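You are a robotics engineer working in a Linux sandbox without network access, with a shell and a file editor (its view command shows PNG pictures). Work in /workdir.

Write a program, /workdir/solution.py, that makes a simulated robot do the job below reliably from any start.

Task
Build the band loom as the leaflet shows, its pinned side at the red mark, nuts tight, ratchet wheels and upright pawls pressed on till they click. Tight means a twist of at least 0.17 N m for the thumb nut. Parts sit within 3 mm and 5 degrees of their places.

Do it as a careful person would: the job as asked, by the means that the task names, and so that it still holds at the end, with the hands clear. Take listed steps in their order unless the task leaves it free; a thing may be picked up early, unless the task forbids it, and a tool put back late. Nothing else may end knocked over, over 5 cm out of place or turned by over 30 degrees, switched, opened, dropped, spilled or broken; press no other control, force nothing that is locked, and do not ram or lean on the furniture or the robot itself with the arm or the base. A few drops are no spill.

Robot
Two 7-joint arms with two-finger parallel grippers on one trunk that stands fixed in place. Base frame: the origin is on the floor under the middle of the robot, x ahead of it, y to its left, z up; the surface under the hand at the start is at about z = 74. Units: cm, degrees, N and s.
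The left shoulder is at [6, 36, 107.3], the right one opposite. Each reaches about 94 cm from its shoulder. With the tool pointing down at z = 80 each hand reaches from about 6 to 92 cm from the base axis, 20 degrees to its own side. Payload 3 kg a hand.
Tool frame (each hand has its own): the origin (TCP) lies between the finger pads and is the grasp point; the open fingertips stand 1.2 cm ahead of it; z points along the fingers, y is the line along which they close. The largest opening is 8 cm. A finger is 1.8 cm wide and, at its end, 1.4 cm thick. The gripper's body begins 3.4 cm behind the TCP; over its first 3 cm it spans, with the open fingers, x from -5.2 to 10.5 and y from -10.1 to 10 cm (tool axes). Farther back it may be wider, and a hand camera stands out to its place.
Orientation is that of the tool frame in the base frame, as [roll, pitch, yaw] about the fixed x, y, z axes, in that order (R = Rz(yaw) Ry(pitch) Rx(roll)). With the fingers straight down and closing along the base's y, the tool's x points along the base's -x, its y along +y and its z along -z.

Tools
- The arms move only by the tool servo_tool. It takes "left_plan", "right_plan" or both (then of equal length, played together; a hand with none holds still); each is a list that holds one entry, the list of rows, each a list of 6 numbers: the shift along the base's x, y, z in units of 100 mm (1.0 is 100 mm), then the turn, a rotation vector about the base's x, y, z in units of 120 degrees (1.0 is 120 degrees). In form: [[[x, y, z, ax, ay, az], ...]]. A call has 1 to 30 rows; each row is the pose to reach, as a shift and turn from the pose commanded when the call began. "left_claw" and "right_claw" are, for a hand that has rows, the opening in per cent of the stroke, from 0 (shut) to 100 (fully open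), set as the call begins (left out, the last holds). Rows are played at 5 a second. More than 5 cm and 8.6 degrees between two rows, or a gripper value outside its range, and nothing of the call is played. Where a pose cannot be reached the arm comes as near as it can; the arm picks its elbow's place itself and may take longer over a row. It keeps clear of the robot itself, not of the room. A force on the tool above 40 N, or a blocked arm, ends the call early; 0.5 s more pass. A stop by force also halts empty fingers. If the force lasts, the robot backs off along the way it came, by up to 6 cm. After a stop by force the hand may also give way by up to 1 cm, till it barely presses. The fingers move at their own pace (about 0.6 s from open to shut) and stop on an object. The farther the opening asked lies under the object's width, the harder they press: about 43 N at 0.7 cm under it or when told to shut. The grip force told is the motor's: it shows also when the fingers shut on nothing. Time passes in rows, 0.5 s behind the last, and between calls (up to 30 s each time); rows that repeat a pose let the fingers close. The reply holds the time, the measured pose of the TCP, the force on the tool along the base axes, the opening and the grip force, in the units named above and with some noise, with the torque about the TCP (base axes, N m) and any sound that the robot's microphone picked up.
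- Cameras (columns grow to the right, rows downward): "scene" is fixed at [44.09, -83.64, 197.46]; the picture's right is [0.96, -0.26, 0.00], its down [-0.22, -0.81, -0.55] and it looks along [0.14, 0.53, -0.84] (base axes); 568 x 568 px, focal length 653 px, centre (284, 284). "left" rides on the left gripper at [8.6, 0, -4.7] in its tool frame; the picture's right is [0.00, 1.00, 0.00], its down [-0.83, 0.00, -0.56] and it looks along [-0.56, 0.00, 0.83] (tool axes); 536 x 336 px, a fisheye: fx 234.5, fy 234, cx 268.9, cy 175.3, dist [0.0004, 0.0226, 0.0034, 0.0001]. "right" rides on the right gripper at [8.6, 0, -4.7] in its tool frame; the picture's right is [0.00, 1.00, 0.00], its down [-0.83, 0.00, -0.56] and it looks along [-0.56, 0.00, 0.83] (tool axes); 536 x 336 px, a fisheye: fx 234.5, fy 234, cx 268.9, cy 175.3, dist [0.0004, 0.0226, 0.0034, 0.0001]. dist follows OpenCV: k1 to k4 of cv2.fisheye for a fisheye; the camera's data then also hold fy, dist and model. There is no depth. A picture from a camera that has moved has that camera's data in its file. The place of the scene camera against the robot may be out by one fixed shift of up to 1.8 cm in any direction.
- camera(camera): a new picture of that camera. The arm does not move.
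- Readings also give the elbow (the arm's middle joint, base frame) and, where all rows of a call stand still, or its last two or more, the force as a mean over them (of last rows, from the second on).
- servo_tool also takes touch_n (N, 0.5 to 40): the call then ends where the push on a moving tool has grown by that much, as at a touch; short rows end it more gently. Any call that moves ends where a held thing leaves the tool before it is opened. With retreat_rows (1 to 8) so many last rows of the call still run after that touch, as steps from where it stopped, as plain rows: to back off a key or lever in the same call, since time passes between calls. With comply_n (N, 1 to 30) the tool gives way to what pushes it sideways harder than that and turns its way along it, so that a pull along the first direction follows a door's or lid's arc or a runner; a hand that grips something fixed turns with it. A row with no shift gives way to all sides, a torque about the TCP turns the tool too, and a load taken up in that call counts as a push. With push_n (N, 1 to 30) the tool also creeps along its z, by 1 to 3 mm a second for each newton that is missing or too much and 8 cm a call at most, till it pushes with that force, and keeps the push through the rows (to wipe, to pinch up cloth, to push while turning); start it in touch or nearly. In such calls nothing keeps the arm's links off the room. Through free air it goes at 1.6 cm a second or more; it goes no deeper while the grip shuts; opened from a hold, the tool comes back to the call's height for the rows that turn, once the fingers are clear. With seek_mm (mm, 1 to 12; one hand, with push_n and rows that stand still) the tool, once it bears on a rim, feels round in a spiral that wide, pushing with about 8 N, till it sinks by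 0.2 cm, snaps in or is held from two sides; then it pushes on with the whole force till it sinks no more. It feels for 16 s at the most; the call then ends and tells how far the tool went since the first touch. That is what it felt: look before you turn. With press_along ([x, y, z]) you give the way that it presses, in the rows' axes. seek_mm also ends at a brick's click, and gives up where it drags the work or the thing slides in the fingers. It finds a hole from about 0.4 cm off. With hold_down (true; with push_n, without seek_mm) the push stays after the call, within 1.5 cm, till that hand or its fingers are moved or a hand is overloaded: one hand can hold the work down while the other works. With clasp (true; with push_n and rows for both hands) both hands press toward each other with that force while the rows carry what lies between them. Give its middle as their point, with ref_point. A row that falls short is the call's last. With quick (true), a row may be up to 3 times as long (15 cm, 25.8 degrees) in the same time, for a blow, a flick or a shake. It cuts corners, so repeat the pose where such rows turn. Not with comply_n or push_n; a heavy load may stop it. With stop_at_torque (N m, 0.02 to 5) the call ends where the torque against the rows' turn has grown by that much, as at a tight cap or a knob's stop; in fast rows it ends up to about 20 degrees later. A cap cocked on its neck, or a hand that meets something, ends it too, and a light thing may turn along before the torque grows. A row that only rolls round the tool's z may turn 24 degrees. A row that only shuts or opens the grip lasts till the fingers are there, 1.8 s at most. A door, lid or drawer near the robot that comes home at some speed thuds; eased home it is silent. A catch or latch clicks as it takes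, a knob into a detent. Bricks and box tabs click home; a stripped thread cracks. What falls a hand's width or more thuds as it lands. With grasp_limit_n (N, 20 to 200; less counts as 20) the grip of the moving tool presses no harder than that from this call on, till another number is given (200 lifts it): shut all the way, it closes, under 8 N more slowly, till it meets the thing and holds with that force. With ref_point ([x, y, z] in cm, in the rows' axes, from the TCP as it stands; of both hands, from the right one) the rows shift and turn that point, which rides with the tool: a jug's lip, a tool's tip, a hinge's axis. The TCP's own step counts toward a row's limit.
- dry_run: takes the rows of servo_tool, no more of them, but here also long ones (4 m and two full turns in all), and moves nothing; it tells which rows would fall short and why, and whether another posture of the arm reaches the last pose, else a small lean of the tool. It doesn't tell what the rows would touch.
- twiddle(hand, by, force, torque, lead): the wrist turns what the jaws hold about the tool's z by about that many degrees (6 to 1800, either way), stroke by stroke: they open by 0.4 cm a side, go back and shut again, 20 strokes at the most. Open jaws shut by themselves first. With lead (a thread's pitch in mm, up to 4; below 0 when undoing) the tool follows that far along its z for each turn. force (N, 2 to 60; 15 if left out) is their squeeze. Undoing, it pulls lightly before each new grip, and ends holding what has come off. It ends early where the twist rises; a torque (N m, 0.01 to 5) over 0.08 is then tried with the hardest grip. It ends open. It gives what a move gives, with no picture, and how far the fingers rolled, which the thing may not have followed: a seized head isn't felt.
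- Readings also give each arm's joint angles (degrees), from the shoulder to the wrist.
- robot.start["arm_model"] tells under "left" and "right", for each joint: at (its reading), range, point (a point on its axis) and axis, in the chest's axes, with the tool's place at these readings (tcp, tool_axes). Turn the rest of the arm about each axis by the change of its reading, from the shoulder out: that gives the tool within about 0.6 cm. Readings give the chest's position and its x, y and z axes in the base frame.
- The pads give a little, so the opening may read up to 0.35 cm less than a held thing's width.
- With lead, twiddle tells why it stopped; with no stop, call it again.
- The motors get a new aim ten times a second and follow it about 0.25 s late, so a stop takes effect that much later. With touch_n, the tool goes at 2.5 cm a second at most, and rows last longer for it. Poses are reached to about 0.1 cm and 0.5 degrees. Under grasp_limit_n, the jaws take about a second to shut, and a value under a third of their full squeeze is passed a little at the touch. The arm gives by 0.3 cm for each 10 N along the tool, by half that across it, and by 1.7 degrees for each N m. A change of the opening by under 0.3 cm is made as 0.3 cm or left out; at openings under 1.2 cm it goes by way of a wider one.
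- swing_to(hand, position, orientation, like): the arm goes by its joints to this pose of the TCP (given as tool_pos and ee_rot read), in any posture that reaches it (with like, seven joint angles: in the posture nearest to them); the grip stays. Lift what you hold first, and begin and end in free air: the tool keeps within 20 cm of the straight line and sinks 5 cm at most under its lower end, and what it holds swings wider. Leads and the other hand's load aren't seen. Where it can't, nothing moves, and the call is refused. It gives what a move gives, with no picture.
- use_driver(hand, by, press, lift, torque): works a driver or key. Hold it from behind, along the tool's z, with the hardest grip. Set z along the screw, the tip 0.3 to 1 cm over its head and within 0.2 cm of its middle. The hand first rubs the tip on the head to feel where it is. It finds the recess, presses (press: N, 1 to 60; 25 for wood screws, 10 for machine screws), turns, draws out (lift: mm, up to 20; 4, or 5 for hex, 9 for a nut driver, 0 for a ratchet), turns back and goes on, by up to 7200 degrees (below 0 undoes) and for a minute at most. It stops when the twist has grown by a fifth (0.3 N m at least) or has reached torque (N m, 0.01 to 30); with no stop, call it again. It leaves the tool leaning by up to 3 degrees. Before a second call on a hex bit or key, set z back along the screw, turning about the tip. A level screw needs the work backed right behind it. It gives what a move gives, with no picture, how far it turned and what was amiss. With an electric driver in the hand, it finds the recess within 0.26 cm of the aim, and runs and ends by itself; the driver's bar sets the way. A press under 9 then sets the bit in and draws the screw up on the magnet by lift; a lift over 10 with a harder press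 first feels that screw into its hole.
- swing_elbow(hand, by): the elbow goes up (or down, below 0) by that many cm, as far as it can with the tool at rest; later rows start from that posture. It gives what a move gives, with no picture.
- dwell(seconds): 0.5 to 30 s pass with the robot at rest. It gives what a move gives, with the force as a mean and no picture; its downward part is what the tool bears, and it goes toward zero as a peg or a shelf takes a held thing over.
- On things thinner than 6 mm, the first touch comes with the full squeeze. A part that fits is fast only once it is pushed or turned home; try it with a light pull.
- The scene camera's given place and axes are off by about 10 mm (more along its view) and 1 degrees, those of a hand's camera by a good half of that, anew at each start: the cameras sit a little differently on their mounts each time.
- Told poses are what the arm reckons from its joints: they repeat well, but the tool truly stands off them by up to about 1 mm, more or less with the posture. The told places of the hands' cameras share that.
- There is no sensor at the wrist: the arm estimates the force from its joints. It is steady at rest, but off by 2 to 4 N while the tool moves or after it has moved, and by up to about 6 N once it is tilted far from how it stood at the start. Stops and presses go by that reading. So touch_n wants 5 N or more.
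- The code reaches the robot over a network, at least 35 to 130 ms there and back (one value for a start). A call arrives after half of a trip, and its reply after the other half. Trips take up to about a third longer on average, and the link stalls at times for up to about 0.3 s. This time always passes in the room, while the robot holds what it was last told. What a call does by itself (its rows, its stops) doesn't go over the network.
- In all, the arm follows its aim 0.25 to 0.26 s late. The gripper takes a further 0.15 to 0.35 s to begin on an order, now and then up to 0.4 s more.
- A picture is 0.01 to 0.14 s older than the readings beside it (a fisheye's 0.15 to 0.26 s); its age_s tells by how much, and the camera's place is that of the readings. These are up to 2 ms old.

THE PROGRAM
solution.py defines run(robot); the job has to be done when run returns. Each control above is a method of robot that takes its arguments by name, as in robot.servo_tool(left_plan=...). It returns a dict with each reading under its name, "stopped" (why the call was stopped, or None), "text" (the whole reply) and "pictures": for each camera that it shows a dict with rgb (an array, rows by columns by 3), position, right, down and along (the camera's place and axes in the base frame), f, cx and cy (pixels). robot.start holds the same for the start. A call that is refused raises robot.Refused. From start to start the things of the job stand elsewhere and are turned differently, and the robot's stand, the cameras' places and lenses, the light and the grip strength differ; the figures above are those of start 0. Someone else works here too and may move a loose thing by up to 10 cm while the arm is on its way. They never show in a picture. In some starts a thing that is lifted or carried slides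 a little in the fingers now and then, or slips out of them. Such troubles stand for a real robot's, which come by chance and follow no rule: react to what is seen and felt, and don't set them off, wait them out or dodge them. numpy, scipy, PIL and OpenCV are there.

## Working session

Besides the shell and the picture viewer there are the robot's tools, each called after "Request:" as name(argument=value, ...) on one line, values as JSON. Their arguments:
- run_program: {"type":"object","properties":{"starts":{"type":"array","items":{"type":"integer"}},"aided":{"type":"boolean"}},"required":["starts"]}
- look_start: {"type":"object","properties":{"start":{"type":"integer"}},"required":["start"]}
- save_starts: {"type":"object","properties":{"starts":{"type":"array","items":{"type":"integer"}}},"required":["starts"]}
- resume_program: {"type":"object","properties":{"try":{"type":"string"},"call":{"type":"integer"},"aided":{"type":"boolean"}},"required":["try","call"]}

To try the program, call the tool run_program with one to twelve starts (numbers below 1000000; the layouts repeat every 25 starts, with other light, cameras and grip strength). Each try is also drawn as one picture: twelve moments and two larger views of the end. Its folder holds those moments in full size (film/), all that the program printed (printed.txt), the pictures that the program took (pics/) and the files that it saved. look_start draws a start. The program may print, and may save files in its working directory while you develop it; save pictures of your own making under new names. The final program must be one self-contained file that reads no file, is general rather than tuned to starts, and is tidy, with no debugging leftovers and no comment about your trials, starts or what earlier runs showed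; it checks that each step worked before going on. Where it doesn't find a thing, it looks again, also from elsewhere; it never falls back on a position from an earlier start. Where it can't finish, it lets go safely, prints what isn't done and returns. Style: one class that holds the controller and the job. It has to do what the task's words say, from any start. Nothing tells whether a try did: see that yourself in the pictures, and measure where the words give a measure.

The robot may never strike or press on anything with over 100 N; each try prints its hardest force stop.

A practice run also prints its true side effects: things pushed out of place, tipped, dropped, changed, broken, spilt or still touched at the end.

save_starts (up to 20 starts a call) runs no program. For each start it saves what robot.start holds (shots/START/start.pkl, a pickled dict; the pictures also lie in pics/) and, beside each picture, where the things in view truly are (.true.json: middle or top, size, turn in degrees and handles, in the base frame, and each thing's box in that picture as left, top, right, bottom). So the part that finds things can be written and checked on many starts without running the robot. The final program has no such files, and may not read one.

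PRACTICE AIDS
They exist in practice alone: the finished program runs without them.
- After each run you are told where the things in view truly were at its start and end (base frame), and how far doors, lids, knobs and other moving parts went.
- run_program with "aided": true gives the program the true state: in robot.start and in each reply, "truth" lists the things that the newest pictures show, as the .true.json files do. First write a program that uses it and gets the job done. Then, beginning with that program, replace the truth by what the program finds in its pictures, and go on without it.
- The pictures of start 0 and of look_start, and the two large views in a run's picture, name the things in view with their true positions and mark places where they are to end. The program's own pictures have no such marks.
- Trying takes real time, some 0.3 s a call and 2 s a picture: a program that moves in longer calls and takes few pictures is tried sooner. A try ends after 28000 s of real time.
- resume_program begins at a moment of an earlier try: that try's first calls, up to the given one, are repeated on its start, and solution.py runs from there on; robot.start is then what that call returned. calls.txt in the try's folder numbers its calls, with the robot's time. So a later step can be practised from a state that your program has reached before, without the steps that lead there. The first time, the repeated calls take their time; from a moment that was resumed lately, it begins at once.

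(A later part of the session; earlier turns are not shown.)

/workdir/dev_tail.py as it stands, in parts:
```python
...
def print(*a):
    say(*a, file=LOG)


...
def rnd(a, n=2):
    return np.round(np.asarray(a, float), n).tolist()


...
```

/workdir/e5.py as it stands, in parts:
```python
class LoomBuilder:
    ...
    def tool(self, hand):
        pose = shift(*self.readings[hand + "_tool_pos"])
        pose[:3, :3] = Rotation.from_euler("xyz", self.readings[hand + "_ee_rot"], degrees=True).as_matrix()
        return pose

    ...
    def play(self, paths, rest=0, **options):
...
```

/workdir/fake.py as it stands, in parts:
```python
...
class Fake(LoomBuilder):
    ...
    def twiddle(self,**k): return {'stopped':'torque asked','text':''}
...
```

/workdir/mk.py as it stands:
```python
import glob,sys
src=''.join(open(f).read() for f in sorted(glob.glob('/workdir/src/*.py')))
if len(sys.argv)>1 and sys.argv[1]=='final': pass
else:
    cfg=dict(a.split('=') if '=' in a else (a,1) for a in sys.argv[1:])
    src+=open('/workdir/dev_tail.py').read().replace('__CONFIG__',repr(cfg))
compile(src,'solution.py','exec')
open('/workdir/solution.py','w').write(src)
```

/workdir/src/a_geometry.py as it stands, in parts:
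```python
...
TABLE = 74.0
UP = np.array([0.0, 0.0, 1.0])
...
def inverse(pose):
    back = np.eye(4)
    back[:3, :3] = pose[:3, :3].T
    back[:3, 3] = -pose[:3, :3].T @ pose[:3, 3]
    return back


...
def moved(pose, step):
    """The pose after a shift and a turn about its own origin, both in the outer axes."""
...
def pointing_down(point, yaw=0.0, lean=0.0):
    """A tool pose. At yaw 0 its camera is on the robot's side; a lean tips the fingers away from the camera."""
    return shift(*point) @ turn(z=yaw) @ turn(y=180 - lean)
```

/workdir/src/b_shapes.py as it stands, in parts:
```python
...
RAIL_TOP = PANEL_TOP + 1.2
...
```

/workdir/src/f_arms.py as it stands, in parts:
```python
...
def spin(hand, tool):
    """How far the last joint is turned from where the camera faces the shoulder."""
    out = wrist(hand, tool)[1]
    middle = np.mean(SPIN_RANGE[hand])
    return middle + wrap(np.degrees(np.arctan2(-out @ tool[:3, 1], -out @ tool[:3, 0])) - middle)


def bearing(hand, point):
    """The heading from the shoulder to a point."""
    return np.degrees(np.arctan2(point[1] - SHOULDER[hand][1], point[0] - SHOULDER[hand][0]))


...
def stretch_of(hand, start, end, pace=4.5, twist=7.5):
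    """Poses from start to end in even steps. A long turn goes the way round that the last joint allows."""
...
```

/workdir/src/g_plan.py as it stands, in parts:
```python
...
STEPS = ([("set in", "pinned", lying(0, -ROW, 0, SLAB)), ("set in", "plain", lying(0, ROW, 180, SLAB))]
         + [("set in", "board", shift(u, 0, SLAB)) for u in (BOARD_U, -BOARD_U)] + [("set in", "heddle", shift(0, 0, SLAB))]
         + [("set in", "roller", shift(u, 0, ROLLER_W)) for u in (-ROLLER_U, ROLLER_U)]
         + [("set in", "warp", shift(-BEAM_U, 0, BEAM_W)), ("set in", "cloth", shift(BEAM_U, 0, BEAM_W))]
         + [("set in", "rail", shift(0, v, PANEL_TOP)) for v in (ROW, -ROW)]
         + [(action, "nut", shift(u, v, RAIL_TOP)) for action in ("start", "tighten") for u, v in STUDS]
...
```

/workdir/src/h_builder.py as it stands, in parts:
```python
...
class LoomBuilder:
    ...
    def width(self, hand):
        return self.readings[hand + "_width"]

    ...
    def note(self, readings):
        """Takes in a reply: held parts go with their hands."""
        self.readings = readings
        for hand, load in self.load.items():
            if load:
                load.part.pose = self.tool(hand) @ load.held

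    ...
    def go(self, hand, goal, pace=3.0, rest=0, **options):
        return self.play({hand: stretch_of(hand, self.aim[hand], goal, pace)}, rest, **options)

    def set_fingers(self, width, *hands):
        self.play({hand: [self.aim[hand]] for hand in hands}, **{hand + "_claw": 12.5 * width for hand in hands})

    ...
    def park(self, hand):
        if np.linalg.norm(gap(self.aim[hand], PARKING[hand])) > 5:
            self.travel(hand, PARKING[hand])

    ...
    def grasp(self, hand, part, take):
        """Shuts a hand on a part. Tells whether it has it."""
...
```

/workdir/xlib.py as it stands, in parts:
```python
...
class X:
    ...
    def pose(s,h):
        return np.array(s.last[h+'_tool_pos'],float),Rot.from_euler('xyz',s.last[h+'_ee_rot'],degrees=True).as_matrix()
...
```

Request:
run_program(starts=[4,5,7,8,28,36])

```text
start 4: the program ran to its end; ended at 1169 s after 626 calls; force stops 0; side effects: none; picture: runs/027_start4/film.png
truly, at the start (base frame, cm): loom base middle [72.5, -10.0, 80.5], turned -90.0 degrees; pinned side panel middle [69.1, 11.2, 79.3], turned -5.0 degrees; plain side panel middle [69.6, 17.7, 79.3], turned 175.0 degrees; end board middle [67.4, 38.7, 76.9], turned -84.0 degrees; end board middle [67.9, 34.0, 76.9], turned -84.0 degrees; rigid heddle middle [68.5, 29.1, 82.2], turned -84.0 degrees; warp beam middle [68.4, -32.5, 76.9], turned -90.0 degrees; guide roller middle [69.0, -44.5, 76.9], turned -90.0 degrees; top rail middle [56.2, -9.7, 74.6], turned -88.0 degrees; cloth beam middle [68.4, -38.5, 76.9], turned -90.0 degrees; guide roller middle [69.0, -49.5, 76.9], turned -90.0 degrees; top rail middle [61.6, -10.0, 74.6], turned -90.0 degrees; ratchet wheel middle [87.3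, -24.4, 75.1], turned -65.0 degrees; pawl middle [56.8, 25.1, 74.6], turned -88.0 degrees; ratchet wheel middle [83.9, -36.6, 75.1], turned 101.0 degrees; pawl middle [58.8, 36.2, 74.6], turned 178.0 degrees
truly, at the end (base frame, cm): loom base middle [59.7, -8.1, 80.5], turned -90.0 degrees; pinned side panel middle [54.4, -8.1, 79.6], turned -90.0 degrees; plain side panel middle [64.4, -8.1, 79.5], turned 90.0 degrees; end board middle [59.8, 4.1, 78.5], turned 90.0 degrees; end board middle [59.7, -20.3, 78.5], turned 90.0 degrees; rigid heddle middle [59.7, -8.1, 83.8], turned -90.0 degrees; warp beam middle [59.0, 1.8, 83.7], turned -90.0 degrees; guide roller middle [59.7, -12.8, 83.9], turned -90.0 degrees; top rail middle [64.4, -8.1, 85.1], turned -90.0 degrees; cloth beam middle [58.9, -17.8, 83.7], turned -90.0 degrees; guide roller middle [59.8, -3.3, 83.9], turned -90.0 degrees; top rail middle [55.0, -8.0, 85.2], turned -90.0 degrees; ratchet wheel middle [87.3, -24.4, 75.1], turned -65.0 degrees; pawl middle [56.8, 25.1, 74.6], turned -88.0 degrees; ratchet wheel middle [83.9, -36.6, 75.1], turned 101.0 degrees; pawl middle [58.8, 36.2, 74.6], turned 178.0 degrees
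FAILED 17 RuntimeError: a nut does not come tight

start 5: the program ran to its end; ended at 75 s after 36 calls; force stops 0; side effects: none; picture: runs/027_start5/film.png
truly, at the start (base frame, cm): loom base middle [74.6, -5.3, 80.5], turned -89.0 degrees; pinned side panel middle [71.6, 15.1, 79.3], turned 1.0 degrees; plain side panel middle [71.6, 21.7, 79.3], turned -179.0 degrees; end board middle [81.5, 38.3, 76.9], turned -76.0 degrees; end board middle [82.6, 33.8, 76.9], turned -76.0 degrees; rigid heddle middle [83.8, 28.9, 82.2], turned -76.0 degrees; warp beam middle [68.7, -29.1, 76.9], turned -88.0 degrees; guide roller middle [69.7, -41.0, 76.9], turned -88.0 degrees; top rail middle [56.2, -5.3, 74.6], turned -92.0 degrees; cloth beam middle [68.9, -35.1, 76.9], turned -88.0 degrees; guide roller middle [69.9, -46.0, 76.9], turned -88.0 degrees; top rail middle [62.2, -5.1, 74.6], turned -83.0 degrees; ratchet wheel middle [87.4, -32.4, 75.1], turned -90.0 degrees; pawl middle [65.5, 32.6, 74.6], turned 111.0 degrees; ratchet wheel middle [79.9, -31.4, 75.1], turned 15.0 degrees; pawl middle [71.6, 36.1, 74.6], turned 174.0 degrees
truly, at the end (base frame, cm): loom base middle [74.6, -5.3, 80.5], turned -89.0 degrees; pinned side panel middle [71.6, 15.1, 79.3], turned 1.0 degrees; plain side panel middle [71.6, 21.7, 79.3], turned -179.0 degrees; end board middle [81.5, 38.3, 76.9], turned -76.0 degrees; end board middle [82.6, 33.8, 76.9], turned -76.0 degrees; rigid heddle middle [83.8, 28.9, 82.2], turned -76.0 degrees; warp beam middle [68.7, -29.1, 76.9], turned -88.0 degrees; guide roller middle [69.7, -41.0, 76.9], turned -88.0 degrees; top rail middle [56.2, -5.3, 74.6], turned -92.0 degrees; cloth beam middle [68.9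, -35.1, 76.9], turned -88.0 degrees; guide roller middle [69.9, -46.0, 76.9], turned -88.0 degrees; top rail middle [72.1, 66.0, 74.6], turned 0.0 degrees; ratchet wheel middle [87.4, -32.4, 75.1], turned -90.0 degrees; pawl middle [65.5, 32.6, 74.6], turned 111.0 degrees; ratchet wheel middle [79.9, -31.4, 75.1], turned 15.0 degrees; pawl middle [71.6, 36.1, 74.6], turned 174.0 degrees
FAILED None RuntimeError: the left hand was stopped on its way: stopped in row 5 (left hand): the held thing left the tool; the commanded pose is now the measured one

start 7: the program ran to its end; ended at 88 s after 43 calls; force stops 1, the hardest at 49 N; side effects: wr loom front is still touched; picture: runs/027_start7/film.png
truly, at the start (base frame, cm): loom base middle [77.6, -10.9, 80.5], turned -86.0 degrees; pinned side panel middle [78.1, 12.1, 79.3], turned 7.0 degrees; plain side panel middle [77.4, 18.6, 79.3], turned -173.0 degrees; end board middle [73.1, 38.1, 76.9], turned -92.0 degrees; end board middle [72.9, 33.4, 76.9], turned -92.0 degrees; rigid heddle middle [72.7, 28.4, 82.2], turned -92.0 degrees; warp beam middle [67.0, -33.1, 76.9], turned -89.0 degrees; guide roller middle [67.7, -45.1, 76.9], turned -89.0 degrees; top rail middle [58.1, 1.2, 74.6], turned 90.0 degrees; cloth beam middle [67.0, -39.1, 76.9], turned -89.0 degrees; guide roller middle [67.8, -50.1, 76.9], turned -89.0 degrees; top rail middle [64.4, -10.9, 74.6], turned -96.0 degrees; ratchet wheel middle [80.1, -35.8, 75.1], turned 47.0 degrees; pawl middle [59.5, 33.3, 74.6], turned 14.0 degrees; ratchet wheel middle [91.1, -47.4, 75.1], turned 139.0 degrees; pawl middle [60.7, 43.6, 74.6], turned 132.0 degrees
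truly, at the end (base frame, cm): loom base middle [77.6, -10.9, 80.5], turned -86.0 degrees; pinned side panel middle [78.1, 12.1, 79.3], turned 7.0 degrees; plain side panel middle [77.4, 18.6, 79.3], turned -173.0 degrees; end board middle [73.1, 38.1, 76.9], turned -92.0 degrees; rigid heddle middle [72.7, 28.4, 82.2], turned -92.0 degrees; warp beam middle [67.0, -33.1, 76.9], turned -89.0 degrees; guide roller middle [67.7, -45.1, 76.9], turned -89.0 degrees; top rail middle [58.1, 1.2, 74.6], turned 90.0 degrees; cloth beam middle [67.0, -39.1, 76.9], turned -89.0 degrees; guide roller middle [67.8, -50.1, 76.9], turned -89.0 degrees; top rail middle [64.5, -10.9, 74.6], turned -96.0 degrees; ratchet wheel middle [80.1, -35.8, 75.1], turned 47.0 degrees; ratchet wheel middle [91.1, -47.4, 75.1], turned 139.0 degrees; thumb nut middle [58.8, -24.4, 74.6], turned 157.0 degrees; thumb nut middle [57.0, -37.2, 74.6], turned -2.0 degrees; thumb nut middle [58.8, -48.0, 74.6], turned -94.0 degrees
FAILED None RuntimeError: the left hand was stopped on its way: stopped in row 24 (left hand): the force on the tool passed its limit at 49 N (the readings are from after the stop); the commanded pose is now the

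start 8: the program ran to its end; ended at 1193 s after 600 calls; force stops 0; side effects: none; picture: runs/027_start8/film.png
truly, at the start (base frame, cm): loom base middle [75.5, -6.0, 80.5], turned -86.0 degrees; pinned side panel middle [71.0, 16.9, 79.3], turned 2.0 degrees; plain side panel middle [70.8, 23.4, 79.3], turned -178.0 degrees; end board middle [78.1, 42.6, 76.9], turned -113.0 degrees; end board middle [76.3, 38.3, 76.9], turned -113.0 degrees; rigid heddle middle [74.3, 33.7, 82.2], turned -113.0 degrees; warp beam middle [69.9, -29.4, 76.9], turned -84.0 degrees; guide roller middle [71.9, -41.3, 76.9], turned -84.0 degrees; top rail middle [54.8, -1.3, 74.6], turned -90.0 degrees; cloth beam middle [70.5, -35.4, 76.9], turned -84.0 degrees; guide roller middle [72.4, -46.2, 76.9], turned -84.0 degrees; top rail middle [64.6, -8.3, 74.6], turned -89.0 degrees; ratchet wheel middle [92.2, -27.7, 75.1], turned 146.0 degrees; pawl middle [61.1, 30.7, 74.6], turned 145.0 degrees; ratchet wheel middle [91.7, -36.5, 75.1], turned -24.0 degrees; pawl middle [62.0, 40.0, 74.6], turned -92.0 degrees
truly, at the end (base frame, cm): loom base middle [59.4, -4.1, 80.5], turned -90.0 degrees; pinned side panel middle [54.1, -4.1, 79.5], turned -90.0 degrees; plain side panel middle [64.1, -4.2, 79.6], turned 90.0 degrees; end board middle [59.3, -16.4, 78.5], turned 90.0 degrees; end board middle [59.4, 8.0, 78.5], turned 90.0 degrees; rigid heddle middle [59.3, -4.1, 83.8], turned -90.0 degrees; warp beam middle [58.8, 5.7, 83.7], turned -90.0 degrees; guide roller middle [59.4, -8.9, 83.9], turned -90.0 degrees; top rail middle [54.6, -4.1, 85.1], turned -90.0 degrees; cloth beam middle [58.6, -13.9, 83.7], turned -90.0 degrees; guide roller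 middle [59.5, 0.6, 83.9], turned -90.0 degrees; top rail middle [64.1, -4.1, 85.2], turned -90.0 degrees; ratchet wheel middle [92.2, -27.7, 75.1], turned 146.0 degrees; pawl middle [61.1, 30.7, 74.6], turned 145.0 degrees; ratchet wheel middle [91.7, -36.5, 75.1], turned -24.0 degrees; pawl middle [62.0, 40.0, 74.6], turned -92.0 degrees
FAILED 15 RuntimeError: a nut does not come tight

start 28: the program ran to its end; ended at 87 s after 43 calls; force stops 1, the hardest at 110 N; side effects: none; picture: runs/027_start28/film.png
truly, at the start (base frame, cm): loom base middle [76.3, -16.4, 80.5], turned -90.0 degrees; pinned side panel middle [81.6, 6.9, 79.3], turned 5.0 degrees; plain side panel middle [81.1, 13.4, 79.3], turned -175.0 degrees; end board middle [83.7, 33.8, 76.9], turned -107.0 degrees; end board middle [82.4, 29.3, 76.9], turned -107.0 degrees; rigid heddle middle [81.0, 24.5, 82.2], turned -107.0 degrees; warp beam middle [75.5, -40.8, 76.9], turned -85.0 degrees; guide roller middle [77.1, -52.7, 76.9], turned -85.0 degrees; top rail middle [60.2, -17.3, 74.6], turned -93.0 degrees; cloth beam middle [76.0, -46.7, 76.9], turned -85.0 degrees; guide roller middle [77.6, -57.6, 76.9], turned -85.0 degrees; top rail middle [66.2, -14.7, 74.6], turned -90.0 degrees; ratchet wheel middle [91.9, -33.9, 75.1], turned 65.0 degrees; pawl middle [63.1, 16.0, 74.6], turned -119.0 degrees; ratchet wheel middle [89.5, -52.8, 75.1], turned 105.0 degrees; pawl middle [61.1, 37.9, 74.6], turned 92.0 degrees
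truly, at the end (base frame, cm): loom base middle [76.3, -16.4, 80.5], turned -90.0 degrees; pinned side panel middle [81.6, 6.9, 79.3], turned 5.0 degrees; plain side panel middle [81.1, 13.4, 79.3], turned -175.0 degrees; end board middle [83.7, 33.8, 76.9], turned -107.0 degrees; end board middle [82.4, 29.3, 76.9], turned -107.0 degrees; rigid heddle middle [81.0, 24.5, 82.2], turned -107.0 degrees; warp beam middle [75.5, -40.8, 76.9], turned -85.0 degrees; guide roller middle [77.1, -52.7, 76.9], turned -85.0 degrees; top rail middle [78.0, 54.0, 74.6], turned 0.0 degrees; cloth beam middle [76.0, -46.7, 76.9], turned -85.0 degrees; guide roller middle [77.6, -57.6, 76.9], turned -85.0 degrees; top rail middle [66.2, -14.7, 74.6], turned -90.0 degrees; ratchet wheel middle [91.9, -33.9, 75.1], turned 65.0 degrees; pawl middle [63.1, 16.0, 74.6], turned -119.0 degrees; ratchet wheel middle [89.5, -52.8, 75.1], turned 105.0 degrees; pawl middle [61.1, 37.9, 74.6], turned 92.0 degrees
FAILED None RuntimeError: the left hand was stopped on its way: stopped in row 20 (left hand): the force on the tool passed its limit at 110 N (the readings are from after the stop); the commanded pose is now the

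start 36: the program ran to its end; ended at 174 s after 94 calls; force stops 0; side effects: none; picture: runs/027_start36/film.png
truly, at the start (base frame, cm): loom base middle [72.8, -5.9, 80.5], turned 93.0 degrees; pinned side panel middle [72.9, 17.7, 79.3], turned 1.0 degrees; plain side panel middle [72.8, 24.2, 79.3], turned -179.0 degrees; end board middle [81.1, 41.3, 76.9], turned -114.0 degrees; end board middle [79.2, 37.0, 76.9], turned -114.0 degrees; rigid heddle middle [77.1, 32.5, 82.2], turned -114.0 degrees; warp beam middle [69.2, -26.9, 76.9], turned -89.0 degrees; guide roller middle [70.0, -38.9, 76.9], turned -89.0 degrees; top rail middle [55.6, -7.8, 74.6], turned -88.0 degrees; cloth beam middle [69.3, -32.9, 76.9], turned -89.0 degrees; guide roller middle [70.0, -43.9, 76.9], turned -89.0 degrees; top rail middle [60.4, -2.9, 74.6], turned -87.0 degrees; ratchet wheel middle [89.8, -19.7, 75.1], turned -73.0 degrees; pawl middle [62.9, 35.9, 74.6], turned -54.0 degrees; ratchet wheel middle [92.3, -37.5, 75.1], turned -48.0 degrees; pawl middle [63.2, 48.1, 74.6], turned 10.0 degrees
truly, at the end (base frame, cm): loom base middle [57.9, -3.9, 80.4], turned -136.0 degrees; pinned side panel middle [72.9, 17.7, 79.3], turned 1.0 degrees; plain side panel middle [72.8, 24.2, 79.3], turned -179.0 degrees; end board middle [81.1, 41.3, 76.9], turned -114.0 degrees; end board middle [79.2, 37.0, 76.9], turned -114.0 degrees; rigid heddle middle [77.1, 32.5, 82.2], turned -114.0 degrees; warp beam middle [69.2, -26.9, 76.9], turned -89.0 degrees; guide roller middle [70.0, -38.9, 76.9], turned -89.0 degrees; top rail middle [71.9, 65.9, 74.6], turned 0.0 degrees; cloth beam middle [69.3, -32.9, 76.9], turned -89.0 degrees; guide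 roller middle [70.0, -43.9, 76.9], turned -89.0 degrees; top rail middle [74.9, 59.9, 74.6], turned 0.0 degrees; ratchet wheel middle [89.8, -19.7, 75.1], turned -73.0 degrees; pawl middle [62.9, 35.9, 74.6], turned -54.0 degrees; ratchet wheel middle [92.3, -37.5, 75.1], turned -48.0 degrees; pawl middle [63.2, 48.1, 74.6], turned 10.0 degrees
FAILED None RuntimeError: the base did not follow the hands
```

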